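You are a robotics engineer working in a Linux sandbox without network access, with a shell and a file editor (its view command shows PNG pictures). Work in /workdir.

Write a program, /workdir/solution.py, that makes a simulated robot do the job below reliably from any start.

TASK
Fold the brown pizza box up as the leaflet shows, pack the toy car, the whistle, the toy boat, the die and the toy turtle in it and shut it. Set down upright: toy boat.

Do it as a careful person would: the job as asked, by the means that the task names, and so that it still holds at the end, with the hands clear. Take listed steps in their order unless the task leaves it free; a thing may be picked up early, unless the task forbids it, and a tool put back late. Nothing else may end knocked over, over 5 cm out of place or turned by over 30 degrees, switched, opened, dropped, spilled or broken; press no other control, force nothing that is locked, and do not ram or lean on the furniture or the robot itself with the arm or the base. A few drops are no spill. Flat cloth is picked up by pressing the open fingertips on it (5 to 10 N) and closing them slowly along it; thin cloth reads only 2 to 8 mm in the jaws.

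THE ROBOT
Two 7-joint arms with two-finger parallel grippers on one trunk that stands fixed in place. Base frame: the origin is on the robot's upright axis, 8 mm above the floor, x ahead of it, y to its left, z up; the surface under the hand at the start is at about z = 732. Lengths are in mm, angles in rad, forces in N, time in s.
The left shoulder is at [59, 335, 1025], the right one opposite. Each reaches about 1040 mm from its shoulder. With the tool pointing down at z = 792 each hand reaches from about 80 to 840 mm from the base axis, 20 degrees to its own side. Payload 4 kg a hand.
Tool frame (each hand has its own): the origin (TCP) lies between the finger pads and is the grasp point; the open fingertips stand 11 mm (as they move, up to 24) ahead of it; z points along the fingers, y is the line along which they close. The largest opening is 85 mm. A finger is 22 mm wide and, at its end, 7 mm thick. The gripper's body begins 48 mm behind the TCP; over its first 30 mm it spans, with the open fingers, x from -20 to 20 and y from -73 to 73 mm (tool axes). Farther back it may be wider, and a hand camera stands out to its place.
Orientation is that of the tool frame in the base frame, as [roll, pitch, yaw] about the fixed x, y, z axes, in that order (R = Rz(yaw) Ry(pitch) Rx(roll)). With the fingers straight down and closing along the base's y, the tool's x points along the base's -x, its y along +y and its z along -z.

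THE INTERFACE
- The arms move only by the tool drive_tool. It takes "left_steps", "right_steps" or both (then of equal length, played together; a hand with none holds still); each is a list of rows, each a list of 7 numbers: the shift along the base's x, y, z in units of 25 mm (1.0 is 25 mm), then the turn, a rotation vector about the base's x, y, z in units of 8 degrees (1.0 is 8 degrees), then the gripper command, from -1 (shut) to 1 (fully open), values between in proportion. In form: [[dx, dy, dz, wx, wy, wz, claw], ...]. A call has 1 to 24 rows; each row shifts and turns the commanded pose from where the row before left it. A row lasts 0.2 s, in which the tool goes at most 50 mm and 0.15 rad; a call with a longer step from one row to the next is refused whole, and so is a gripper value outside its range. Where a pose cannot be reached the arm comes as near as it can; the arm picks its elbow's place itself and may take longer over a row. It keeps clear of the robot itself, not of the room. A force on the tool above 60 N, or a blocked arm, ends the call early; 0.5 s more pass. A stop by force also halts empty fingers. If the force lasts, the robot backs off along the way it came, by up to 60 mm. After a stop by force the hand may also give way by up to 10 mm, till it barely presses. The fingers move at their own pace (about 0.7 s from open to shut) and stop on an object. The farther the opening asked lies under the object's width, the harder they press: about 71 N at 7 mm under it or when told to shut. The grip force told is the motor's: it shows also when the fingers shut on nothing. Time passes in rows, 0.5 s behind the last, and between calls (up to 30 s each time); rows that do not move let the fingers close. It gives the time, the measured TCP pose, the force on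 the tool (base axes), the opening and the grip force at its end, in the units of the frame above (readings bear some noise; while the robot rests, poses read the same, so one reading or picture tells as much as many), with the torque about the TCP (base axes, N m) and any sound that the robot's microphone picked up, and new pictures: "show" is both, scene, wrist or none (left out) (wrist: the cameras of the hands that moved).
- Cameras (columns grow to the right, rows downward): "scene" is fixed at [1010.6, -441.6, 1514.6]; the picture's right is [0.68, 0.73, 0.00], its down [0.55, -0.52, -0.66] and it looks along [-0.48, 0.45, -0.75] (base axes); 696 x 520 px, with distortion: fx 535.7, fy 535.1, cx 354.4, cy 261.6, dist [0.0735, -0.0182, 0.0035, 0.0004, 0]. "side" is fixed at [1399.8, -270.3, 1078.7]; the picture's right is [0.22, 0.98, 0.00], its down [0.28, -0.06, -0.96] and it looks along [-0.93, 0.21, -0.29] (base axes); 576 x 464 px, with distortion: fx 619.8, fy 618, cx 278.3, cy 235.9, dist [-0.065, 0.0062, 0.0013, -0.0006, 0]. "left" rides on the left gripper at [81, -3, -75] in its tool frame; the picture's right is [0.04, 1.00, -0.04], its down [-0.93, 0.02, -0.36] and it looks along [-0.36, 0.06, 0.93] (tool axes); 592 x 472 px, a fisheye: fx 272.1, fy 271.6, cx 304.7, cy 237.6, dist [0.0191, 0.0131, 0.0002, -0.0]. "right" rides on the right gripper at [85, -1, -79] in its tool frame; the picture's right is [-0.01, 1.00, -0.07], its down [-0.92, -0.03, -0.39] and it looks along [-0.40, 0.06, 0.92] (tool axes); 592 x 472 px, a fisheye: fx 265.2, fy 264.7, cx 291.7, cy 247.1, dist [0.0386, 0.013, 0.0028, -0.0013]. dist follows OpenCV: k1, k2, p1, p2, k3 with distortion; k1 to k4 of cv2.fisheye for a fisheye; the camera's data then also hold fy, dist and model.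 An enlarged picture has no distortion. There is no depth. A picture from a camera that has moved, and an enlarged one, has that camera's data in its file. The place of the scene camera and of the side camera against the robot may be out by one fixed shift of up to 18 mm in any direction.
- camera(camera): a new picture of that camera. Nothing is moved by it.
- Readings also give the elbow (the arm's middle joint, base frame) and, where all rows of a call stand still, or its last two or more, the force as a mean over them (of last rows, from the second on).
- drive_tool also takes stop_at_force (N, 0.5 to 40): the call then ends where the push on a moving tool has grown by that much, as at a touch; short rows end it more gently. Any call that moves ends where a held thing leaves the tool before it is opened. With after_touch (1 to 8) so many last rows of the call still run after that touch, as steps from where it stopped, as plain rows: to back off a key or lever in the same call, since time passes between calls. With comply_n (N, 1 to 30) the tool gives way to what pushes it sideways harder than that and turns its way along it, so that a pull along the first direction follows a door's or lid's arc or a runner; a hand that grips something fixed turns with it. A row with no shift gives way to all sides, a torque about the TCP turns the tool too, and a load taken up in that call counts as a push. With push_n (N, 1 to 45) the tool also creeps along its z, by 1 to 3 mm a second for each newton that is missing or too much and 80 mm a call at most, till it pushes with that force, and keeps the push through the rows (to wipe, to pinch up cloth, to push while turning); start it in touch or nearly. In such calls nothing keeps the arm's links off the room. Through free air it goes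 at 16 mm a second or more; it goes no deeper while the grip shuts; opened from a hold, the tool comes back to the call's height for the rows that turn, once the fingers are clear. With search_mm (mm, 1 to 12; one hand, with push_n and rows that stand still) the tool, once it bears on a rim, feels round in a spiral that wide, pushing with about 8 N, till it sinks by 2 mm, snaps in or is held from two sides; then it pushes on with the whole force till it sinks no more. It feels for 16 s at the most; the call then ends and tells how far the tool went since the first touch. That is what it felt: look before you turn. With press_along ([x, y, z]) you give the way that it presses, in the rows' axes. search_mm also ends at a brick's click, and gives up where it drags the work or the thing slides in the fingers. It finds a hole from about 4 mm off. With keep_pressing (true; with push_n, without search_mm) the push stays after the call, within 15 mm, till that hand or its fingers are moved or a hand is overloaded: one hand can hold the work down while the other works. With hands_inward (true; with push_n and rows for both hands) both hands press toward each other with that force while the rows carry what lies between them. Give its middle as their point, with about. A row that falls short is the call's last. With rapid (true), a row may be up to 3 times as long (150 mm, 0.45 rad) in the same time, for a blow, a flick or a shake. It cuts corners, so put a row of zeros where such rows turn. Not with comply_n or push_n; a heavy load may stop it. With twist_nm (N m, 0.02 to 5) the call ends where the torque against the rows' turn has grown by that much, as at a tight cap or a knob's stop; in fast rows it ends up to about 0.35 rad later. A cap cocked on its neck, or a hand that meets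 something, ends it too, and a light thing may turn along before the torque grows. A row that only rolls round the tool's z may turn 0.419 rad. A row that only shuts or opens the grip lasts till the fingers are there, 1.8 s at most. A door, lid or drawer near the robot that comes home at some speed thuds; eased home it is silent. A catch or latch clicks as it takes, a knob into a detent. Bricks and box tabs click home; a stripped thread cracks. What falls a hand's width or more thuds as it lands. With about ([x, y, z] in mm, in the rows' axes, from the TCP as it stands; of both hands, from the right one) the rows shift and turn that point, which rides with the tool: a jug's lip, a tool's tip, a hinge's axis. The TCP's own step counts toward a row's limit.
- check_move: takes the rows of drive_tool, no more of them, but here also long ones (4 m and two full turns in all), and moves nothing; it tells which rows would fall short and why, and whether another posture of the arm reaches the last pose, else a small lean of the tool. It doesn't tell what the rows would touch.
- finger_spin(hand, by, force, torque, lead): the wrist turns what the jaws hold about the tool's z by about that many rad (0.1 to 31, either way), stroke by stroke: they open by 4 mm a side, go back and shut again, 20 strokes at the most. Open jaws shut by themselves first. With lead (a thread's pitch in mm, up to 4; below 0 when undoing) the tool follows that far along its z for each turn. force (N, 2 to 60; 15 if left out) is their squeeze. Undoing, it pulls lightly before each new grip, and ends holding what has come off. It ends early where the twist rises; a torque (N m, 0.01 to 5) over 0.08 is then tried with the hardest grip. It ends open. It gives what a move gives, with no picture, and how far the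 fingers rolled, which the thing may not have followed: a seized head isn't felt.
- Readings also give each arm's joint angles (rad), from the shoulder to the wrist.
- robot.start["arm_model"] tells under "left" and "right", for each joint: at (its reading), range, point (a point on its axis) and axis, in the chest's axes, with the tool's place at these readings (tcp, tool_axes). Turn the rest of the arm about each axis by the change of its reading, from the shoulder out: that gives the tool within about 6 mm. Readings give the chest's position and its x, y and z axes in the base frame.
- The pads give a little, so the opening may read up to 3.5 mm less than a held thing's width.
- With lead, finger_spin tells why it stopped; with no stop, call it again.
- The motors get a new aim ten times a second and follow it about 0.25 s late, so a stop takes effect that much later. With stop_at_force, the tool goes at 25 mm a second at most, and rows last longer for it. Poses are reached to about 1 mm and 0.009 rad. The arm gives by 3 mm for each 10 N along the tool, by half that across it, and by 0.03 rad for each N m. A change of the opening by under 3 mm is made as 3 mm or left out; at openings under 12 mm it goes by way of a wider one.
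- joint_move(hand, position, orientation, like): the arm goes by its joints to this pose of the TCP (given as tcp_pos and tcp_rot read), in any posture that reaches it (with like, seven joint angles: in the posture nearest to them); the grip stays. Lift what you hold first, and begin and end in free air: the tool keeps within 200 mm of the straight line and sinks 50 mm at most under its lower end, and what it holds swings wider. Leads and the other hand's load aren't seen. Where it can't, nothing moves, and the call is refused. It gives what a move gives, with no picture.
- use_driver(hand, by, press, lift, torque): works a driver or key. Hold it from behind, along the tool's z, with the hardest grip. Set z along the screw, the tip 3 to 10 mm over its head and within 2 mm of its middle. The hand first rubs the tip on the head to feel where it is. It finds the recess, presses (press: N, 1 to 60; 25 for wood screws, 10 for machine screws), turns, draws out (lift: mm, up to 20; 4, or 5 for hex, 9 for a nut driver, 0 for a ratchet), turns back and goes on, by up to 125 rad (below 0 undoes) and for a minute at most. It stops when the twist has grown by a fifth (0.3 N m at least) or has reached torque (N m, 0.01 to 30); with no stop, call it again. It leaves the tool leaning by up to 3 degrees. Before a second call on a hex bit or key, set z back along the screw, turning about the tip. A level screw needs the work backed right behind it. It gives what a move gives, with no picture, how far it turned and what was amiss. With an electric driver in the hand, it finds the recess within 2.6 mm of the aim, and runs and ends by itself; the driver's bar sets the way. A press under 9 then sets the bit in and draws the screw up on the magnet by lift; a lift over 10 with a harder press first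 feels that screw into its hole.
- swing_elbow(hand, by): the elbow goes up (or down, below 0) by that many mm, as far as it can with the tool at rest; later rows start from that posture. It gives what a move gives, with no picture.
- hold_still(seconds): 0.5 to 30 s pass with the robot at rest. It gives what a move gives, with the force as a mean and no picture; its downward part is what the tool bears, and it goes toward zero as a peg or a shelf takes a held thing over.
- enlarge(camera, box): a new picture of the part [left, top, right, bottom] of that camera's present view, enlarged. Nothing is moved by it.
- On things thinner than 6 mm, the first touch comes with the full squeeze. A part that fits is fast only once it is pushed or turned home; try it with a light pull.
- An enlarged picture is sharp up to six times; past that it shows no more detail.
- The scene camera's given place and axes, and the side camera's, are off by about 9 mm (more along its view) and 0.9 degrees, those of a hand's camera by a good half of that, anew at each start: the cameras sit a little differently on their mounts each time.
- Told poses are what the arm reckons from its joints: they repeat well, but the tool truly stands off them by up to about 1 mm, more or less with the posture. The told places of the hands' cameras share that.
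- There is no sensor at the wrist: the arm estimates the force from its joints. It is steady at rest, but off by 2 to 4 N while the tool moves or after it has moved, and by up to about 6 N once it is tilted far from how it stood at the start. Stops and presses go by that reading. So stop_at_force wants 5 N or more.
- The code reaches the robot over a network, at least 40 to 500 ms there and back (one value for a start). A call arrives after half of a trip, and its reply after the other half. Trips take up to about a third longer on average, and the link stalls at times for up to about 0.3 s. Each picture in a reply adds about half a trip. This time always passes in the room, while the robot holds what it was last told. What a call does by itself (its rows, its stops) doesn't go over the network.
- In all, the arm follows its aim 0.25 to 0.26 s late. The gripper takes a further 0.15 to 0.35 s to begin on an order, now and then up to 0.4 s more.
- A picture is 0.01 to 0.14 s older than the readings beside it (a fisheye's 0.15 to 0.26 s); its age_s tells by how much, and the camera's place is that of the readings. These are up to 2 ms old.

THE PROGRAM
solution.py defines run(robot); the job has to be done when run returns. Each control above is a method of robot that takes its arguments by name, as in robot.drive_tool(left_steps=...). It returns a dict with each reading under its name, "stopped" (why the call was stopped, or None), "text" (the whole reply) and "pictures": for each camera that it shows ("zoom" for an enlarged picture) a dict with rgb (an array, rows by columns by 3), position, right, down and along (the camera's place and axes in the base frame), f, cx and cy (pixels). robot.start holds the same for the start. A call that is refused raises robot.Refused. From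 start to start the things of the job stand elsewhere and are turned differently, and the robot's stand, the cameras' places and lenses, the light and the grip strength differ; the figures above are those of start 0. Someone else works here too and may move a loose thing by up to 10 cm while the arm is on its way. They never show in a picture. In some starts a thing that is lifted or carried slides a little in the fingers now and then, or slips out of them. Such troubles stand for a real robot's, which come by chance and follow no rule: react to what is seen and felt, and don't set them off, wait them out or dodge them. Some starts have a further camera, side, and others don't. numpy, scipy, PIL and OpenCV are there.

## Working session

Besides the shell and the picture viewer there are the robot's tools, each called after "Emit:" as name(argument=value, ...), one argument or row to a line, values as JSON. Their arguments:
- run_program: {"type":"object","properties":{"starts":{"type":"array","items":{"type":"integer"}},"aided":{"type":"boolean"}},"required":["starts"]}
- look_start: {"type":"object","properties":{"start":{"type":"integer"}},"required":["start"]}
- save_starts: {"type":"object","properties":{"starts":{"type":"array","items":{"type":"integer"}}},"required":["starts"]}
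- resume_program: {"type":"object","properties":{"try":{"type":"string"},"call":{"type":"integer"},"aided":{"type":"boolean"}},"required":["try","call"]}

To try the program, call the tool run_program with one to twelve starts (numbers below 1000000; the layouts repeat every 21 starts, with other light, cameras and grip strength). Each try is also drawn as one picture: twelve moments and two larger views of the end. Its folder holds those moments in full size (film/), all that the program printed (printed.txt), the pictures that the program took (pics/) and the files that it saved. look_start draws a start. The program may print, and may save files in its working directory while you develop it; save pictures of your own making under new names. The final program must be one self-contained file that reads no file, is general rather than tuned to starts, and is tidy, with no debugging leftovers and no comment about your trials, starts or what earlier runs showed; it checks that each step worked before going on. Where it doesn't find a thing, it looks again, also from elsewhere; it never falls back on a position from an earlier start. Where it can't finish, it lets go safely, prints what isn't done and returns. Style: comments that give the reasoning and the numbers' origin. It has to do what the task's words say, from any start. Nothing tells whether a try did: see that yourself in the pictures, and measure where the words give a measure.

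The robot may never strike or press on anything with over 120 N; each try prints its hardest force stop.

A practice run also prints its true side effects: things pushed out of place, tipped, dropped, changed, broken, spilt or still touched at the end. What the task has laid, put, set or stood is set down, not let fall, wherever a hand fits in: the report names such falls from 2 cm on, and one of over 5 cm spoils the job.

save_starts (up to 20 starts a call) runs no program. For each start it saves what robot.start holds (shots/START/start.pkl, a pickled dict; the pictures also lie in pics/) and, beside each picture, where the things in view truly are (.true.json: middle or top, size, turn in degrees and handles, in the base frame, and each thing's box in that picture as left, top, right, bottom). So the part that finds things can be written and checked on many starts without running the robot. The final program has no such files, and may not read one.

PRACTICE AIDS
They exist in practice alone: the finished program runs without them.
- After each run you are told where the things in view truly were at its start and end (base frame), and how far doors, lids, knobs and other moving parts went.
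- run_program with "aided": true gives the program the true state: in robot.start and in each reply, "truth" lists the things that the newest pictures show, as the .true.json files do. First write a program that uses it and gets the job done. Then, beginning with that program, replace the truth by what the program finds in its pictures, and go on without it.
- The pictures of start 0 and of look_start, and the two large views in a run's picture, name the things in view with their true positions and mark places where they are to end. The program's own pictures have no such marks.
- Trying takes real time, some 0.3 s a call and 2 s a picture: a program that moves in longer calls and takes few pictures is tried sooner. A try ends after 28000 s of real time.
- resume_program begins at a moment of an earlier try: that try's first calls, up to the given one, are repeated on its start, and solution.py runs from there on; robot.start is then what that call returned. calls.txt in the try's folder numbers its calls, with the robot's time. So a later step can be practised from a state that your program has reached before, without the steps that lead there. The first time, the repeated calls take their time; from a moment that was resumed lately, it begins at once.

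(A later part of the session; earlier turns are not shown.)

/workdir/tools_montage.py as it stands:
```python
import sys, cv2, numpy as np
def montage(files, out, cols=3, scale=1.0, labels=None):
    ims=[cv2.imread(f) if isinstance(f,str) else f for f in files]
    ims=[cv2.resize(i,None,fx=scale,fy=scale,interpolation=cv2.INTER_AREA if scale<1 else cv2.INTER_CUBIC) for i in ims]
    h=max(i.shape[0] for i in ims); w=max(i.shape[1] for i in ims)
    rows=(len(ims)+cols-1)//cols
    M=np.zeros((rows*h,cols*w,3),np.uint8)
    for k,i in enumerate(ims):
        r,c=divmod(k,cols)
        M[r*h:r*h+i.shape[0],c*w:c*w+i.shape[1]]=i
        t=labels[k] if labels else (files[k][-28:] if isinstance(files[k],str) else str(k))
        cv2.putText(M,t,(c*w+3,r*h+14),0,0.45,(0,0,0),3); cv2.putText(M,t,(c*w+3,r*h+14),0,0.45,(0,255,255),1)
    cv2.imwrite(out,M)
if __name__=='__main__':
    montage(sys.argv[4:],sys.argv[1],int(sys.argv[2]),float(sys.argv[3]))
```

```bash
cd /workdir && sed -n '/^LOOK 461/,$p' runs/036_start12/log.txt | cut -c1-210 | head -52; ls runs/036_start12/pics | tail -22 | tr '\n' ' '; python3 tools_montage.py v/m1.png 3 0.8 $(ls runs/036_start12/pics/{276,465,481,519}_zoom.png runs/036_start12/pics/46[67]_*.png)
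```

```text
LOOK 461 810s cpu1 [ 573.5 -158.   741.7] 91.2 ag[53.] err[-0.5 -0. ] 0.2 ba=38/38 
  [462] hold_front<tuck_lid l [ 51.9 -76.3  30.4] err [-0.6  2.   0.4] F [ 0.4  0.1 -0.5] oF [-1.  1. -0.] g 36.4 box[574, -158, 744] 91 t0 fr=89 ri=80 in=99 ba=38 s+=89 fe+=90 be+=91 s-=89 fe-=90
  [463] pinch<hold_front l [ 51.8 -77.4  29.9] err [-0.7  1.  -0.1] F [0.  0.3 1.8] oF [-1.  1. -0.] g 9.5 box[573, -158, 744] 91 t0 fr=90 ri=80 in=101 ba=38 s+=89 fe+=90 be+=91 s-=89 fe-=90
LOOK 467 817s cpu2 [ 570.8 -157.6  741.7] 91.5 ag[52.] err[-1.2  0.4] 0.5 ba=38/38 
  [470] tuck_lid<shut r [-120.2  209.9   87.2] err [-0.2  0.2 -0. ] F [-0.8 -0.7  1.2] oF [ 0. -0.  1.] g 0.0 box[572, -158, 744] 91 t0 fr=90 ri=80 in=101 fl=70 s+=89 fe+=90 fe-=90 w-=92
   plan tuck_lid<shut right score 15 rank 3 rows 7 swing 2 cpu 0.5
  [471] tuck_lid<shut r [-70.4  46.8 127.6] err [-0.4  0.2 -0.8] F [-3.   0.5 -0.3] oF [ 2. -1.  0.] g 0.0 box[573, -158, 744] 92 t1 fr=90 ri=80 in=101 li=26 fl=70 s+=89 fe+=90 w+=82 w-=92
  [473] tuck_lid<shut r [ -0.8 -26.2 114.3] err [-1.1  5.  12.3] F [-3.6 14.5 21.9] oF [  9. -12.  -1.] g 74.5 box[587, -152, 744] 95 t0 fr=91 ri=73 in=107 li=45 fl=70 s+=88 fe+=90 w+=73 w-=92
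  [474] draw_back<let_go l [ 57.  -84.4  30. ] err [ 5.4 -3.1  0. ] F [ 8.7 -7.2 -2.3] oF [-4. 15. 22.] g 25.2 box[587, -152, 744] 95 t0 fr=90 ri=72 in=106 li=44 fl=70 s+=88 fe+=90 w+=73 w-=92
  [475] draw_back<let_go l [ 95.8 -79.2  83.8] err [-0.8  2.2  0.2] F [-0.  -0.2 -0.5] oF [-4.  7. 21.] g 25.2 box[590, -149, 744] 98 t0 fr=90 ri=72 in=106 li=45 fl=70 s+=88 fe+=90 w+=73 w-=92
   ! stopped in row 6 (right hand): the force on the tool passed its limit at 62 N (the readings are from after the stop); the commanded pose is now the measured one
  [476] tuck_lid<shut r [  2.6 -37.2 114.5] err [-0.2  0.   0.6] F [-2.5  1.9  8.7] oF [ 1.  0. -1.] g 73.3 box[594, -147, 746] 97 t2 ri=72 in=106 li=45 fl=70 s+=87 fe+=90 w+=74 s-=88 w-=92
RETRY tuck_lid () the right hand was stopped: stopped in row 6 (right hand): the force on the tool passed its limit at 62 N (the readings are from after the stop); the commanded pose is now the measured one tuc
  [477] draw_back<clear_hands l [140.8 -79.7 138.1] err [ 0.3 -0.1  0.9] F [ 1.1  0.3 -1.3] oF [-5.  4.  8.] g 25.2 box[594, -147, 747] 97 t2 fr=90 ri=72 in=106 li=45 fl=70 w+=74 s-=88 fe-=90 w-=92
  [478] hover<park l [364.9 160.8 320.4] err [ 0.5 -0.5  0.4] F [ 0.2 -0.3 -0.4] oF [-2.  1.  9.] g 0.0 box[595, -147, 747] 97 t2 fr=90 ri=72 in=106 li=45 fl=70 w+=74 s-=88 fe-=90 w-=92
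   plan hover<park left score 20 rank 1 rows 10 swing 0 cpu 0.0
  [479] hover<park r [-325.8  129.8  243.2] err [ 0.9  0.3 -6.8] F [-1.3  1.7 -0.7] oF [ 0. -1.  0.] g 0.0 box[595, -147, 744] 97 t0 li=22 fl=70 w+=74 s-=88 be-=91 w-=92
   plan hover<park right score 20 rank 1 rows 10 swing 0 cpu 0.0
LOOK 483 857s cpu5 [ 594.4 -144.9  741.7] 95.7 ag[27. 51.] err[-0.6  2.1] -1.3 ba=45 li=18/22 
  [484] hover<park r [-313.8  176.9  243.9] err [ 0.3  0.6 -6.1] F [-1.6 -0.3  1.5] oF [ 0. -1.  0.] g 0.0 box[595, -147, 744] 97 t0 ba=44 li=22 fl=70 w+=74 s-=88 be-=91 w-=92
   plan hover<park right score 20 rank 1 rows 1 swing 0 cpu 0.0
  [485] hold_front<tuck_lid l [ 51.8 -78.4  80. ] err [-0.2 -0.4  0. ] F [ 1.   0.  -0.4] oF [-1.  1. -1.] g 36.0 box[595, -147, 744] 97 t0 fr=90 ri=72 in=106 ba=44 s+=88 fe+=90 be+=91 s-=88 fe-=90
   plan hold_front<tuck_lid left score 20 rank 1 rows 12 swing 0 cpu 0.0
LOOK 489 869s cpu4 [ 592.3 -145.5  741.7] 96.6 ag[50.] err[-2.7  1.5] -0.4 ba=44/44 
  [490] hold_front<tuck_lid l [ 51.6 -82.3  31.1] err [ 0.6 -1.3  1.1] F [ 1.5  0.3 -0.2] oF [-1.  1. -1.] g 36.0 box[595, -147, 744] 97 t0 fr=90 ri=72 in=106 ba=44 s+=88 fe+=90 be+=91 s-=88 fe-=90
  [491] pinch<hold_front l [ 50.6 -81.5  30.5] err [-0.4 -0.5  0.5] F [ 0.9  0.1 -1.2] oF [-0.  1. -1.] g 9.5 box[595, -146, 744] 96 t0 fr=90 ri=72 in=108 ba=44 s+=88 fe+=90 be+=91 s-=88 fe-=90
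LOOK 495 878s cpu3 [ 592.9 -145.3  741.7] 96.6 ag[48.] err[-2.1  0.7] 0.6 ba=49/44 
  [497] tuck_lid<shut r [-119.7  209.9   87.3] err [0.3 0.2 0.1] F [-2.1  1.6 -1.2] oF [ 2. -0. -0.] g 0.0 box[595, -146, 744] 96 t0 fr=90 ri=72 in=108 li=21 s+=88 fe+=90 be+=91 fe-=90 w-=92
   plan tuck_lid<shut right score 15 rank 3 rows 7 swing 1 cpu 0.4
  [498] tuck_lid<shut r [-70.2  47.5 128.2] err [-0.2  0.9 -0.3] F [-1.3 -1.  -0.4] oF [0. 0. 0.] g 0.0 box[595, -146, 744] 96 t0 fr=90 ri=72 in=108 li=33 fl=70 s+=88 fe+=90 w+=74 w-=92
  [500] tuck_lid<shut r [ -0.8 -25.2 113.2] err [-1.1  6.  11.2] F [-5.9 14.2 19.2] oF [  9. -11.  -1.] g 74.5 box[609, -139, 744] 99 t0 fr=91 ri=66 in=114 li=45 fl=70 s+=88 fe+=90 w+=73 w-=92
  [501] draw_back<let_go l [ 55.9 -85.3  30.6] err [ 5.  -4.9  0.6] F [ 6.5 -5.  -2.1] oF [-3. 11. 19.] g 26.9 box[611, -140, 744] 100 t0 fr=91 ri=58 in=84 li=44 fl=70 s+=87 fe+=91 w+=72 w-=92
   ! stopped in row 4 (right hand): the held thing left the tool; the commanded pose is now the measured one
  [503] draw_back<let_go l [ 95.8 -80.6  83.6] err [-0.1  0.5  0. ] F [ 0.9 -0.  -1.3] oF [-2.  2.  3.] g 26.0 box[612, -137, 746] 106 t2 ri=44 in=59 li=55 fl=70 s+=73 fe+=85 w+=49 s-=86 w-=92
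  [504] tuck_lid<shut r [  2.9 -39.6  90.1] err [ 2.6  1.4 12.9] F [-0.2  8.8 18.2] oF [ 1.  0. -2.] g 73.6 box[613, -137, 744] 106 t0 ri=44 in=59 li=56 fl=70 s+=72 fe+=85 w+=45 s-=86 w-=92
   ! stopped in row 16 (right hand): the held thing left the tool; the commanded pose is now the measured one
  [506] back_up<tuck_lid l [109.7 169.9 109.6] err [-0.3 -0.1 -0.4] F [ 0.3 -0.3  1. ] oF [-1.  1.  4.] g 68.9 box[596, -151, 744] 151 t0 fr=52 ri=44 in=59 li=67 fl=70 s-=84 fe-=83 be-=120 w-=88
   plan back_up<tuck_lid left score 18 rank 1 rows 37 swing 0 cpu 0.1
  [507] back_up<tuck_lid l [ -0.2 112.1  19.8] err [-0.2  0.1 -0.2] F [2.6 1.8 0.8] oF [-0.  1.  3.] g 68.9 box[596, -151, 744] 151 t0 in=59 li=68 fl=70 s+=75 be+=122 w+=17 s-=84 fe-=83 w-=88
  [508] back_up<tuck_lid l [-0.6 95.4 19.7] err [-0.6  2.4 -0.3] F [2.1 4.4 0.1] oF [-3. -1.  4.] g 69.2 box[607, -149, 744] 151 t0 in=59 ba=94 li=69 fl=70 s+=76 be+=122 w+=16 s-=84 w-=88
  [509] tuck_lid<shut r [  0.1 -43.9  63.6] err [-0.3 -5.1  7.2] F [-0.9 -3.8  8. ] oF [ 2.  5. -1.] g 60.9 box[607, -149, 744] 151 t0 in=64 li=75 fl=58 s+=79 be+=128 w+=6 s-=83 fe-=83 w-=87
  [510] tuck_lid<shut r [  0.5 -51.4  58.7] err [ 0.2  0.2 13.7] F [-1.9  8.6 20.3] oF [1. 1. 0.] g 84.0 box[611, -148, 744] 151 t0 in=66 li=78 fl=48 s+=81 be+=129 w+=3 s-=84 fe-=83 w-=87
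   ! stopped in row 3 (right hand): the held thing left the tool; the commanded pose is now the measured one
  [512] tuck_lid<shut r [  0.2 -51.8 104.9] err [-0.1 -0.2 -0.1] F [ 0.6  0.9 -0.2] oF [1. 2. 0.] g 81.9 box[611, -148, 744] 151 t0 in=65 ba=91 li=64 fl=59 s+=82 be+=102 w+=22 s-=84 w-=86
  [513] tuck_lid<shut l [ -0.6 112.8  20.4] err [-0.6 -0.2  0.4] F [ 0.3 -1.  -0.4] oF [1. 1. 0.] g 68.9 box[611, -148, 744] 151 t0 in=65 ba=91 li=64 fl=59 s+=82 be+=102 w+=22 s-=84 w-=86
  [514] tuck_lid<shut l [ -0.4 113.   89.5] err [-0.4 -0.  -0.5] F [ 1.  -0.9 -0.9] oF [1. 1. 0.] g 68.9 box[611, -148, 744] 151 t0 in=65 li=64 fl=59 s+=82 be+=102 w+=22 s-=84 fe-=83 w-=86
  [516] hover<park l [380.9 149.9 320.5] err [ 1.1 -0.2  0.5] F [ 1.3  0.5 -0.3] oF [-0. -0.  1.] g 0.0 box[611, -148, 744] 151 t0 fr=41 ri=52 in=65 li=65 fl=59 w+=22 s-=84 fe-=83 w-=86
   plan hover<park left score 18 rank 1 rows 35 swing 0 cpu 0.1
  [517] hover<park r [-310.9  179.   250. ] err [ 0.4 -1.1 -0. ] F [ 1.9 -0.  -0.1] oF [ 1.  0. -0.] g 0.0 box[611, -148, 744] 151 t0 ba=53 li=44 fl=59 be+=91 w+=28 be-=89 w-=86
   plan hover<park right score 20 rank 1 rows 11 swing 0 cpu 0.0
LOOK 521 946s cpu3 [ 592.9 -145.3  741.7] 96.6 ag[ 4. 28.] err[-18.1   2.7] -54.4 ba=88/53 li=92/44 FAILED
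RETRY tuck_lid () the box is not to be seen is_shut:1901 > g:2018 > look:1002
545_left.json 545_left.png 546_right.json 546_right.png 571_zoom.json 571_zoom.png 572_left.json 572_left.png 573_right.json 573_right.png 577_zoom.json 577_zoom.png 578_left.json 578_left.png 579_right.json 579_right.png 583_zoom.json 583_zoom.png 584_left.json 584_left.png 585_right.json 585_right.png ls: cannot access 'runs/036_start12/pics/276_zoom.png': No such file or directory
ls: cannot access 'runs/036_start12/pics/519_zoom.png': No such file or directory
```

View /workdir/v/m1.png

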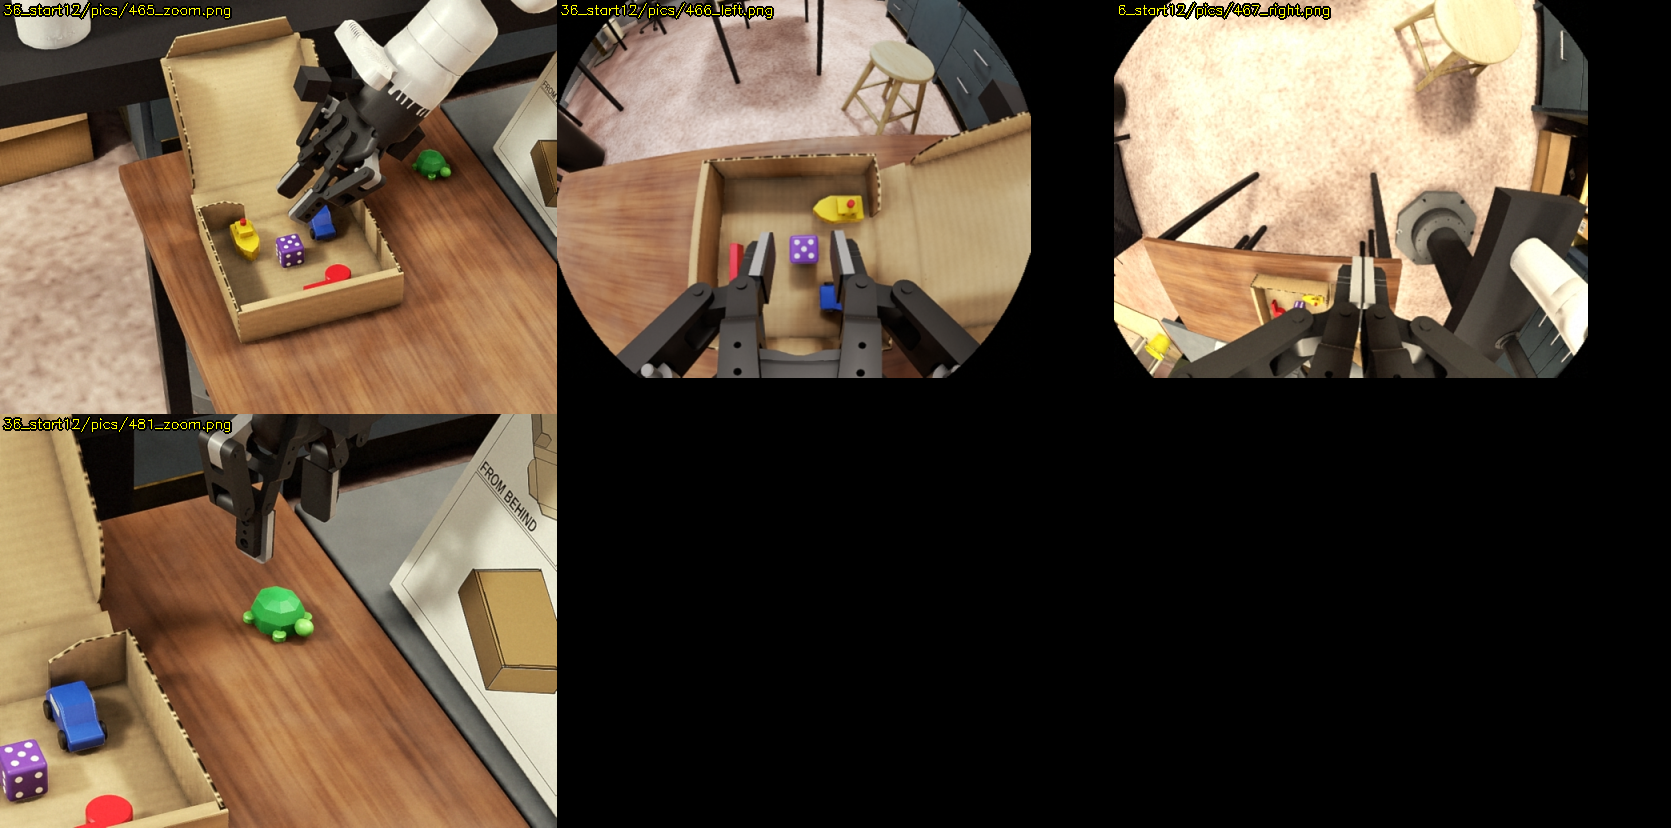

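```bash
cd /workdir && cat mk.sh && wc -l dev/src/*.py && cat dev/src/a_head.py dev/src/b_box.py
```

```text
#!/bin/bash
# mk.sh [-]: dev build = src + debug + main (stdin text with '-').  env: EYES=true uses the truth; STATE=runs/x/stateNNN.pkl embeds a resume state
[ "$1" = "-" ] && cat > dev/main.py
cat dev/src/*.py dev/debug.py dev/layouts_const.py > solution.py
[ "$EYES" = true ] && echo "Eyes=TrueEyes" >> solution.py
[ -n "$STATE" ] && python3 -c "import sys;f=sys.argv[1];print('STATE=',open(f,'rb').read());print('STATE_N=',int(f[-7:-4]))" $STATE >> solution.py
cat dev/main.py >> solution.py
   76 dev/src/a_head.py
  147 dev/src/b_box.py
  337 dev/src/c_arms.py
  477 dev/src/d_eyes.py
  888 dev/src/e_job.py
 1925 total
"""Fold the pizza box as its leaflet shows, pack five toys in it and shut it.

The order is the leaflet's: sides, ears, front wall, inner wall, back wall, wings and
flap, then the toys, then the lid. One hand always holds the light box while the other
folds. Card springs back by nearly half, so each crease is bent well past square.

The box is followed by fitting a jointed model of it to the edges in the pictures. That
gives its place before each step and the angles of its creases after it.

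Lengths are in mm and angles in degrees, but for the joints' (rad).
"""
import contextlib
import itertools
import re

import cv2
import numpy as np
from scipy.spatial.transform import Rotation

X, Y, Z = np.eye(3)
HANDS = ('left', 'right')
OTHER = {'left': 'right', 'right': 'left'}


class Failed(Exception):
    """A step did not work, or cannot be done safely."""


def vec(*numbers):
    return np.array(numbers, float)


def unit(v):
    return v / np.linalg.norm(v)


def cos_sin(degrees):
    return np.cos(np.radians(degrees)), np.sin(np.radians(degrees))


def turn(axis, degrees):
    """The matrix that turns about an axis."""
    return Rotation.from_rotvec(unit(axis) * np.radians(degrees)).as_matrix()


def towards(start, end, degrees):
    """The direction that lies so many degrees from one unit vector to a second, square one."""
    c, s = cos_sin(degrees)
    return c * start + s * end


def wrapped(degrees):
    return (degrees + 180) % 360 - 180


class Blocks:
    """Cuboids to keep clear of, each given as (middle, axes in columns, half sizes)."""

    def __init__(self, blocks):
        self.middles, self.axes, self.halves = (np.array(part, float) for part in zip(*blocks))

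    def local(self, points):
        return (points - self.middles[:, None]) @ self.axes

    def distance(self, points):
        outside = np.maximum(0, abs(self.local(points)) - self.halves[:, None])
        return np.linalg.norm(outside, axis=2).min(axis=0)

    def hide(self, points, eye):
        """For each flat block and each point, whether the block lies between point and eye."""
        start, end = self.local(points), self.local(eye[None])
        part = start[..., 2:] / (start - end)[..., 2:]
        return (abs(part[..., 0] - 0.5) < 0.5) & (
            abs(start + part * (end - start)) < self.halves[:, None]).all(axis=2)


# ---------------------------------------------------------------------------------------
# The box. Its frame lies on the table under the middle of its base: x across, y to the
# lid, z up. The figures are measured on the die-cut blank.

CARD = 3.0          # thickness; the creases turn about the card's middle
HALF = 81.5         # from the middle to each of the base's four creases
SIDE_EDGE = 122.7   # from the middle to a flat side's outer edge
WALL = 41.2         # a wall, from its crease to its top
EAR = 78.0          # from the middle to the ears' creases
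RIM = 6.8           # the strip between front wall and inner wall
FRONT = -78.0       # the middle of the finished double front wall
LID = 153.3         # from the lid's crease to the flap's
WING = 77.0         # from the middle to a wing's crease


def mirrored(outline):
    return [(-x, y) for x, y in reversed(outline)]


def whole(right_half):
    return right_half + mirrored(right_half)


def cut_blank():
    """Each panel: its parent, a point on its crease, the way out from there, its outline."""
    panels = {
        'base': (None, None, None, whole([(HALF, -HALF), (HALF, HALF)])),
        'front': ('base', -HALF * Y, -Y, whole([(83, -122.6), (83, -HALF)])),
        'rim': ('front', -122.6 * Y, -Y, whole([(78.5, -129.4), (78.5, -122.6)])),
        'inner': ('rim', -129.4 * Y, -Y, whole([(28, -167.4), (29, -170.4), (61, -170.4), (62, -167.4),
                                                (76, -167.4), (78.5, -129.4)])),
        'back': ('base', HALF * Y, Y, whole([(HALF, HALF), (HALF, 122.8)])),
        'lid': ('back', 122.8 * Y, Y, whole([(WING, 122.8), (WING, 276.1)])),
        'flap': ('lid', 276.1 * Y, Y, whole([(72, 276.1), (61, 308.4)])),
    }
    pairs = {
        'side': ('base', HALF * X, X, [(HALF, -EAR), (SIDE_EDGE, -EAR), (SIDE_EDGE, EAR), (HALF, EAR)]),
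        'front ear': ('side', -EAR * Y, -Y, [(84.5, -EAR), (84.5, -130.4), (110.5, -130.4),
                                             (120.6, -110.4), (120.6, -EAR)]),
        'back ear': ('side', EAR * Y, Y, [(120.6, EAR), (120.6, 107.6), (110.5, 127.6),
                                          (84.5, 127.6), (84.5, EAR)]),
        'wing': ('lid', WING * X, X, [(WING, 129.5), (84, 131), (92, 137), (100, 147.5),
                                      (110, 166), (110, 256.5), (WING, 270)]),
    }
    for (name, (parent, crease, out, outline)), side in itertools.product(pairs.items(), (1, -1)):
        flip = vec(side, 1, 1)
        panels[name, side] = ((parent, side) if parent in pairs else parent, crease * flip,
                              out * flip, outline if side > 0 else mirrored(outline))
    return panels


PANELS = cut_blank()


class Box:
    """Where the box stands and how far each crease is folded (0 is flat)."""

    def __init__(self, origin, yaw, folds=None):
        self.origin, self.yaw = np.array(origin, float), yaw
        self.axes = turn(Z, yaw)
        self.x, self.y = self.axes[:, 0], self.axes[:, 1]
        self.folds = dict(folds or dict.fromkeys(PANELS, 0.0))

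    def __call__(self, x, y, z):
        return self.origin + self.axes @ (x, y, z)

    def local(self, point):
        return (point - self.origin) @ self.axes

    def shift_to(self, other):
        """How far the walls have to move, at most, to stand like the other box's."""
        return np.linalg.norm(other.origin - self.origin) + HALF * np.linalg.norm(other.x - self.x)

    def over_base(self, point):
        return abs(self.local(point)[:2]).max() < HALF

    def floor_under(self, point):
        return vec(*point[:2], self.origin[2] + CARD * self.over_base(point))

    def frames(self):
        """For each panel, the turn and shift that take it from the flat blank into the room."""
        frames = {'base': (self.axes, self.origin)}
        for name, (parent, crease, out, _) in PANELS.items():
            if parent:
                axes, shift = frames[parent]
                fold, pivot = turn(np.cross(out, Z), self.folds[name]), crease + CARD / 2 * Z
                frames[name] = axes @ fold, shift + axes @ (pivot - fold @ pivot)
        return frames

    def blocks(self):
        blocks = []
        for name, (axes, shift) in self.frames().items():
            low, high = np.min(PANELS[name][3], axis=0), np.max(PANELS[name][3], axis=0)
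            blocks.append((shift + axes @ vec(*(low + high), CARD) / 2, axes,
                           vec(*(high - low), CARD) / 2))
        return blocks


def oblong(x0, x1, y0, y1, *heights):
    return list(itertools.product((x0, x1), (y0, y1), heights))


def disc(x, y, radius, *heights):
    return [(x + radius * c, y + radius * s, z) for c, s in map(cos_sin, range(0, 360, 30)) for z in heights]


# Each toy in the task's order: its length, width and height, good to some percent; two weighted
# sums of red, green and blue that are both positive only for its hue; and its coloured parts.
TOYS = {
    'toy car': ((48, 28, 22), ((0, -1, 1), (-1.6, 1.3, 0.3)),
                [oblong(-24, 24, -11.5, 11.5, 4, 13) + oblong(-14, 6, -10, 10, 22)]),
    'whistle': ((51, 25, 18), ((1, -1.7, 0.7), (1, 0.5, -1.5)),
                [disc(-13, 0, 12.5, 0, 18), oblong(-13, 25.5, 5.5, 12.5, 1, 17)]),
    'toy boat': ((49, 25, 28), ((-1.3, 2.3, -1), (2, -1, -1)),
                 [oblong(-24.5, 0, -12.5, 12.5, 3, 12) + disc(8, 0, 12.5, 3, 12) + [(24.5, 0, 12)],
                  oblong(-18, 2, -8, 8, 12, 21)]),
    'die': ((24, 24, 24), ((-0.4, -0.9, 1.3), (2, -1.7, -0.3)), [oblong(-11.5, 11.5, -11.5, 11.5, 1, 23)]),
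    'toy turtle': ((44, 30, 20), ((-1, 1, 0), (0, 1, -1)),
                   [disc(-5, 0, 15, 4, 10) + disc(-5, 0, 7, 20), disc(16, 0, 5.5, 5, 11)]
                   + [disc(x, y, 4, 1, 5) for x in (7, -16) for y in (11.5, -11.5)]),
}


class Toy:
    def __init__(self, name, foot, yaw):
        self.name, self.foot, self.yaw = name, foot, yaw
        self.size = vec(*TOYS[name][0])

    def half_extent(self, yaw):
        """How far it reaches from its middle, along x and y of axes turned by the yaw."""
        return (abs(turn(Z, self.yaw - yaw)) @ self.size)[:2] / 2

    def shift_to(self, other):
        """How far off a finger aimed at this toy would meet the other. Its ends count alike."""
        alike = 4 if self.name == 'die' else 2
        return np.linalg.norm(other.foot - self.foot) + abs(wrapped(alike * (other.yaw - self.yaw))) / alike / 4

    def block(self):
        return self.foot + Z * self.size[2] / 2, turn(Z, self.yaw), self.size / 2


def leaflet_block(foot, yaw):
    """The leaflet, 420 by 328, leans back on a stand at 54 degrees from the middle of its foot."""
    axes = turn(Z, yaw) @ turn(X, 54)
    return foot + 164 * axes[:, 1], axes, vec(210, 164, 0)
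```

```bash
cd /workdir && cat dev/src/c_arms.py
```

```text
# ---------------------------------------------------------------------------------------
# The arms. A pose is (point between the fingertips, tool axes, opening).

DOWN = np.diag([-1.0, 1, -1])   # the tool's axes with the fingers straight down

# Balls that cover gripper, camera and wrist (tool x, y, z, radius), and balls that cover
# the arm (weights of shoulder, elbow and wrist, radius).
HAND_BALLS = vec((0, 40, -55, 32), (0, -40, -55, 32), (0, 0, -95, 46), (0, 0, -145, 48),
                 (0, 0, -195, 48), (0, 0, -250, 55), (-50, 0, -135, 36), (85, 0, -85, 28),
                 (55, 25, -150, 28), (55, -25, -150, 28))
ARM_BALLS = vec((0, 0, 1, 62), (0, .2, .8, 52), (0, .4, .6, 48), (0, .6, .4, 50),
                (0, .8, .2, 55), (.25, .75, 0, 60), (.5, .5, 0, 55), (0, 1, 0, 72))
RADII = np.r_[HAND_BALLS[:, 3], ARM_BALLS[:, 3]]
WRIST = 309   # from the TCP back to the middle of the wrist

# A route's margin is its least gap in mm, or its least way to a joint's limit in 0.01 rad.
# The arm model is good to about 6 mm; more than 20 is not worth searching for.
LEAST_MARGIN, GOOD_MARGIN = 4, 20


def tip_ahead(opening):
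    """How far the fingertips stand ahead of the TCP: they swing on links 57 mm long."""
    return np.sqrt(57.15 ** 2 - (opening / 2 - 5.3) ** 2) - 32.8


def upright(camera):
    """Tool axes with the fingers down and the camera on the given side."""
    return np.stack([camera, np.cross(camera, Z), -Z], axis=1)


def leaned(axes, way, degrees):
    """These tool axes with the hand's body leaned over that way."""
    return turn(np.cross(Z, way), degrees) @ axes


def coming_from(back, camera):
    """Tool axes with the hand's body that way from the tips, and the camera near that side."""
    x = unit(camera - back * (camera @ back))
    return np.stack([x, np.cross(x, back), -back], axis=1)


def tilt_and_yaw(axes):
    normal = np.cross(axes[:, 2], Z)
    sine = np.linalg.norm(normal)
    tilt = normal / max(sine, 1e-9) * np.arctan2(sine, -axes[2, 2])
    level = Rotation.from_rotvec(-tilt).as_matrix() @ axes @ DOWN
    return tilt, np.degrees(np.arctan2(level[1, 0], level[0, 0]))


def shifted(pose, shift):
    return pose[0] + shift, pose[1], pose[2]


def opened(pose, opening):
    return pose[0], pose[1], opening


def rows_along(start, way, step=40, turn_step=0.14, long_way=False):
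    """Cut a way into rows of (TCP, axes, opening). Tilt and yaw are blended apart, so a hand
    that turns round never leans more than at either end."""
    rows = []
    for (tip0, axes0, gap0), (tip1, axes1, gap1) in zip([start] + way, way):
        (tilt0, yaw0), (tilt1, yaw1) = tilt_and_yaw(axes0), tilt_and_yaw(axes1)
        spin = wrapped(yaw1 - yaw0)
        if long_way and abs(spin) > 1:
            spin -= 360 * np.sign(spin)
        angle = (1.05 * np.hypot(np.linalg.norm(tilt1 - tilt0), np.radians(spin))
                 + 0.3 * np.linalg.norm(np.cross(tilt0, tilt1)))
        count = int(max(1, np.ceil(np.linalg.norm(tip1 - tip0) / step - 1e-6),
                        np.ceil(angle / turn_step)))
        for part in np.arange(1, count + 1) / count:
            axes = (Rotation.from_rotvec(tilt0 + (tilt1 - tilt0) * part).as_matrix()
                    @ turn(Z, yaw0 + spin * part) @ DOWN)
            gap = gap0 + (gap1 - gap0) * part
            rows.append((tip0 + (tip1 - tip0) * part - axes[:, 2] * tip_ahead(gap), axes, gap))
    return rows


def finger_points(opening):
    """Points along the gripper's edges, in the tool frame. The pads are 38 long, 22 wide and
    7.5 thick; behind them the links spread to the gripper's body."""
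    back = np.arange(0, 105, 8)
    wide = np.interp(back, (38, 48), (11, 19))
    outer = opening / 2 + np.interp(back, (32, 48, 72, 100), (7.5, 22, 48 - opening / 4, 63 - opening / 2.6))
    return np.vstack([np.stack([x * wide, y * across, tip_ahead(opening) - back], axis=1)
                      for x in (1, -1) for y in (1, -1)
                      for across in (outer, np.full(len(back), opening / 2))])


class Chain:
    """One arm's joints, to try a route out before the arm goes along it."""

    def __init__(self, model, chest, chest_axes):
        to_base = np.array(chest_axes)
        self.rest, self.limits = np.array(model['at']), np.array(model['range'])
        self.points = model['point'] @ to_base + chest
        self.spins = np.array([unit(axis) for axis in model['axis'] @ to_base])
        self.crosses = [np.cross(np.eye(3), spin) for spin in self.spins]
        self.tcp, self.tool = model['tcp'] @ to_base + chest, (model['tool_axes'] @ to_base).T
        self.shoulder = self.points[1]

    def forward(self, joints):
        """TCP, tool axes, and each joint's point and axis."""
        axes, shift = np.eye(3), np.zeros(3)
        points, spins = np.empty((7, 3)), np.empty((7, 3))
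        for i, (angle, cross) in enumerate(zip(joints - self.rest, self.crosses)):
            points[i], spins[i] = axes @ self.points[i] + shift, axes @ self.spins[i]
            axes = axes + axes @ (np.sin(angle) * cross + (1 - np.cos(angle)) * cross @ cross)
            shift = points[i] - axes @ self.points[i]
        return axes @ self.tcp + shift, axes @ self.tool, points, spins

    def step(self, joints, tcp, tool):
        """The joints after a row, and their margin. The robot moves them as little as it can."""
        for _ in range(3):
            at, axes, points, spins = self.forward(joints)
            jacobian = np.vstack([np.cross(spins, at - points).T / 1000, spins.T])
            miss = np.r_[(tcp - at) / 1000, Rotation.from_matrix(tool @ axes.T).as_rotvec()]
            joints = joints + jacobian.T @ np.linalg.solve(
                jacobian @ jacobian.T + 1e-4 * np.eye(6), miss)
            if np.linalg.norm(miss) < 0.01:
                break
        if np.linalg.norm(miss[:3]) > 0.02:
            return joints, -100
        return joints, 100 * min(min(joints - self.limits[:, 0]), min(self.limits[:, 1] - joints))

    def swing(self, joints, third):
        """Postures, 0.35 rad apart, that swing the elbow round with the tool at rest till the
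        third joint reads so much. None if a limit is in the way."""
        tcp, tool = self.forward(joints)[:2]
        postures = [joints]
        for _ in range(80):
            if abs(joints[2] - third) < 0.03:
                return postures[1:] + ([] if joints is postures[-1] else [joints])
            push = np.clip(2 * (third - joints[2]), -0.3, 0.3)
            joints, margin = self.step(joints + push * np.eye(7)[2], tcp, tool)
            if margin < 3:
                break
            if abs(joints - postures[-1]).max() > 0.35:
                postures.append(joints)
        return None

    def balls(self, joints):
        tcp, tool, points, _ = self.forward(joints)
        return np.vstack([tcp + HAND_BALLS[:, :3] @ tool.T, ARM_BALLS[:, :3] @ points[[1, 3, 5]]])


class Arms:
    """Moves the hands. Rows count from the commanded pose, which lies deeper than the measured
    one while a hand presses, so that pose is kept here."""

    def __init__(self, robot):
        self.robot, self.reading, self.clicks = robot, robot.start, 0
        self.chains = {hand: Chain(robot.start['arm_model'][hand], robot.start['chest position'],
                                   robot.start['chest axes']) for hand in HANDS}
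        self.told = {hand: (*self.measured(hand), min(85, self.opening(hand))) for hand in HANDS}
        self.leaflet = None
        self.left_needs = None   # a y that the right elbow is to stay right of, for the left arm's sake

    def take(self, reply):
        self.reading = reply
        self.clicks += sum(line.count('click') for line in reply['text'].split('\n')
                           if line.startswith('heard'))

    def measured(self, hand):
        return (vec(*self.reading[hand + '_tcp_pos']),
                Rotation.from_euler('xyz', self.reading[hand + '_tcp_rot']).as_matrix())

    def opening(self, hand):
        return self.reading[hand + '_opening']

    def joints(self, hand):
        return vec(*self.reading[hand + '_joint angles'])

    def force(self, hand):
        return vec(*self.reading[hand + '_contact_force'])

    def tip(self, hand):
        tcp, axes = self.measured(hand)
        return tcp + axes[:, 2] * tip_ahead(self.opening(hand))

    def pose(self, hand):
        tcp, axes, opening = self.told[hand]
        return tcp + axes[:, 2] * tip_ahead(opening), axes, opening

    def balls(self, hand):
        return self.chains[hand].balls(self.joints(hand))

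    def wait(self, seconds):
        self.take(self.robot.hold_still(seconds=seconds))

    def steps(self, hand, rows, carrying=False):
        """Rows as drive_tool wants them, none longer than it allows. A hand that carries is told
        to shut, whatever opening its poses have."""
        steps = []
        for tcp, axes, opening in rows:
            was_at, was_turned, _ = self.told[hand]
            shift, spin = tcp - was_at, Rotation.from_matrix(axes @ was_turned.T).as_rotvec()
            shift = shift / max(1, np.linalg.norm(shift) / 49.5)
            spin = spin / max(1, np.linalg.norm(spin) / 0.148)
            steps.append(np.r_[shift / 25, np.degrees(spin) / 8,
                               -1 if carrying else np.clip(opening / 42.5 - 1, -1, 1)].tolist())
            self.told[hand] = (was_at + shift, Rotation.from_rotvec(spin).as_matrix() @ was_turned,
                               opening)
        return steps

    def play(self, hand, rows, carrying=False, **feel):
        """Go through the rows. Returns whether a touch that was asked for ended them."""
        other, press = OTHER[hand], None
        while rows:
            steps = {hand + '_steps': self.steps(hand, rows[:24], carrying)}
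            if press:
                steps[other + '_steps'] = self.steps(other, [press] * len(rows[:24]))
            self.take(self.robot.drive_tool(**steps, **feel))
            why, text = self.reading['stopped'], self.reading['text']
            if 'out of reach' in text or 'leant' in text:
                why = 'it cannot get there'
            if not why:
                rows, press = rows[24:], None
                continue
            # Any stop takes both hands' commanded poses back to where they are.
            press = self.told[other]
            self.told = {h: (*self.measured(h), self.told[h][2]) for h in HANDS}
            if feel:
                return True
            if carrying or 'left the tool' not in why:
                raise Failed(f'the {hand} hand was stopped: {why}')
            # Card that was only pushed has left the fingers: go on, with the other's press.
            rows = rows[max(1, int(re.search(r'row (\d+)', text).group(1)) - 1):]
        return False

    def follow(self, hand, way, step=40, **how):
        return self.play(hand, rows_along(self.pose(hand), list(way), step), **how)

    def shift(self, hand, shift, step=40, **how):
        return self.follow(hand, [shifted(self.pose(hand), shift)], step, **how)

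    def grip(self, hand, opening):
        """Move the fingers with their tips staying level, and give the opening they get to."""
        self.follow(hand, [opened(self.pose(hand), opening)] * 2)
        return self.opening(hand)

    def hand_margin(self, hand, rows, things):
        """The part of the margin that needs no joints. Arm straight and arm folded, the wrist
        is 735 and 243 from the shoulder. Things on the table are known better than the arm's
        shape, so a gap to them counts 2.5 times."""
        margin = GOOD_MARGIN
        for tcp, axes, opening in rows:
            reach = np.linalg.norm(tcp - WRIST * axes[:, 2] - self.chains[hand].shoulder)
            balls, radii = tcp + HAND_BALLS[:, :3] @ axes.T, HAND_BALLS[:, 3]
            margin = min(margin, 735 - reach, reach - 243, *(self.leaflet.distance(balls) - radii))
            if things:
                fingers = tcp + finger_points(opening) @ axes.T
                margin = min(margin, 2.5 * things.distance(fingers).min(),
                             2.5 * (things.distance(balls) - radii)[2:].min())
            if margin < LEAST_MARGIN:
                break
        return margin

    def fits(self, hand, poses, things):
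        rows = [(tip - axes[:, 2] * tip_ahead(opening), axes, opening) for tip, axes, opening in poses]
        return self.hand_margin(hand, rows, None) > 15 and self.hand_margin(hand, rows, things) > 7

    def arm_margin(self, hand, joints, rows, floor):
        """The margin of the joints, to the other arm and to the leaflet. The elbow is kept above
        the shoulder, where there is no furniture. Gives up under the floor."""
        chain, others, margin = self.chains[hand], self.balls(OTHER[hand]), GOOD_MARGIN
        for tcp, axes, _ in rows:
            joints, to_limit = chain.step(joints, tcp, axes)
            balls = chain.balls(joints)
            apart = np.linalg.norm(balls[:, None] - others, axis=2) - RADII - RADII[:, None]
            margin = min(margin, to_limit, apart.min(), *(self.leaflet.distance(balls) - RADII),
                         (balls[-1, 2] - chain.shoulder[2] - 25) / 4)
            if margin < floor:
                break
        # For what comes next, the elbow had better not end up hanging over towards the other
        # arm, nor the forearm twisted far round.
        inwards = unit(np.cross(Z, balls[len(HAND_BALLS)] - chain.shoulder)) * (1 if hand == 'right' else -1)
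        hanging, twisted = ((balls[-1] - chain.shoulder) @ inwards - 50) / 40, 6 * (abs(joints[4]) - 1.6)
        if hand == 'right' and self.left_needs is not None:
            hanging = max(hanging, (balls[-1, 1] - self.left_needs) / 3)
        return min(margin, GOOD_MARGIN - max(0, hanging) - max(0, twisted))

    def travels(self, hand, goal, things):
        """For either way of turning, the best of a straight way to the goal and some over the
        top, as (rows, margin, cost)."""
        start = self.pose(hand)
        for long_way in (False, True):
            found = []
            for rise in (0, 50, 110, 180):
                top = min(start[0][2], goal[0][2]) + rise
                way = [shifted(end, Z * max(0, top - end[0][2])) for end in (start, goal) if rise]
                rows = rows_along(start, way + [goal], long_way=long_way)
                found.append((rows, self.hand_margin(hand, rows, things), 2 * long_way + rise / 100))
                if found[-1][1] >= GOOD_MARGIN:
                    break
            yield max(found, key=lambda travel: travel[1] - travel[2])

    def prepare(self, hand, routes, things, touching=True, carrying=False):
        """Choose among routes, each a list of legs, each a list of poses; go to the first pose of
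        the best and return its legs. Earlier routes are preferred. The way there keeps clear of
        the things, and so does a route that is not meant to touch them."""
        chain, joints = self.chains[hand], self.joints(hand)
        swings = [[]] + list(filter(None, (chain.swing(joints, j) for j in (0, .4, -.4, .8, -.8))))
        best, best_score, rank = None, -np.inf, -1
        for legs in routes:
            first, *rest = itertools.chain(*legs)
            work = rows_along(first, [first] + rest, 60 if touching else 15, 0.25)
            work_margin = self.hand_margin(hand, work, None if touching else things)
            if work_margin < LEAST_MARGIN:
                continue
            rank += 1
            dislike = 3 * np.sqrt(rank)
            if GOOD_MARGIN - dislike <= best_score:
                break
            if work_margin - dislike <= best_score:
                continue
            for (rows, travel_margin, cost), (k, swing) in itertools.product(
                    self.travels(hand, first, things), enumerate(swings)):
                cost += dislike + k / 3
                floor, margin = max(LEAST_MARGIN, best_score + cost), min(work_margin, travel_margin)
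                if margin > floor:
                    margin = min(margin, self.arm_margin(hand, ([joints] + swing)[-1], rows + work, floor))
                if margin > floor:
                    best, best_score = (legs, rows, swing), margin - cost
        if not best:
            raise Failed(f'the {hand} hand has no clear way')
        legs, rows, swing = best
        tcp, axes, _ = self.told[hand]
        for posture in swing:
            self.take(self.robot.joint_move(
                hand=hand, position=tcp.tolist(), like=posture.tolist(),
                orientation=Rotation.from_matrix(axes).as_euler('xyz').tolist()))
        self.play(hand, rows, carrying)
        self.score = best_score, rank, len(rows), len(swing)  #DEV
        return legs
```

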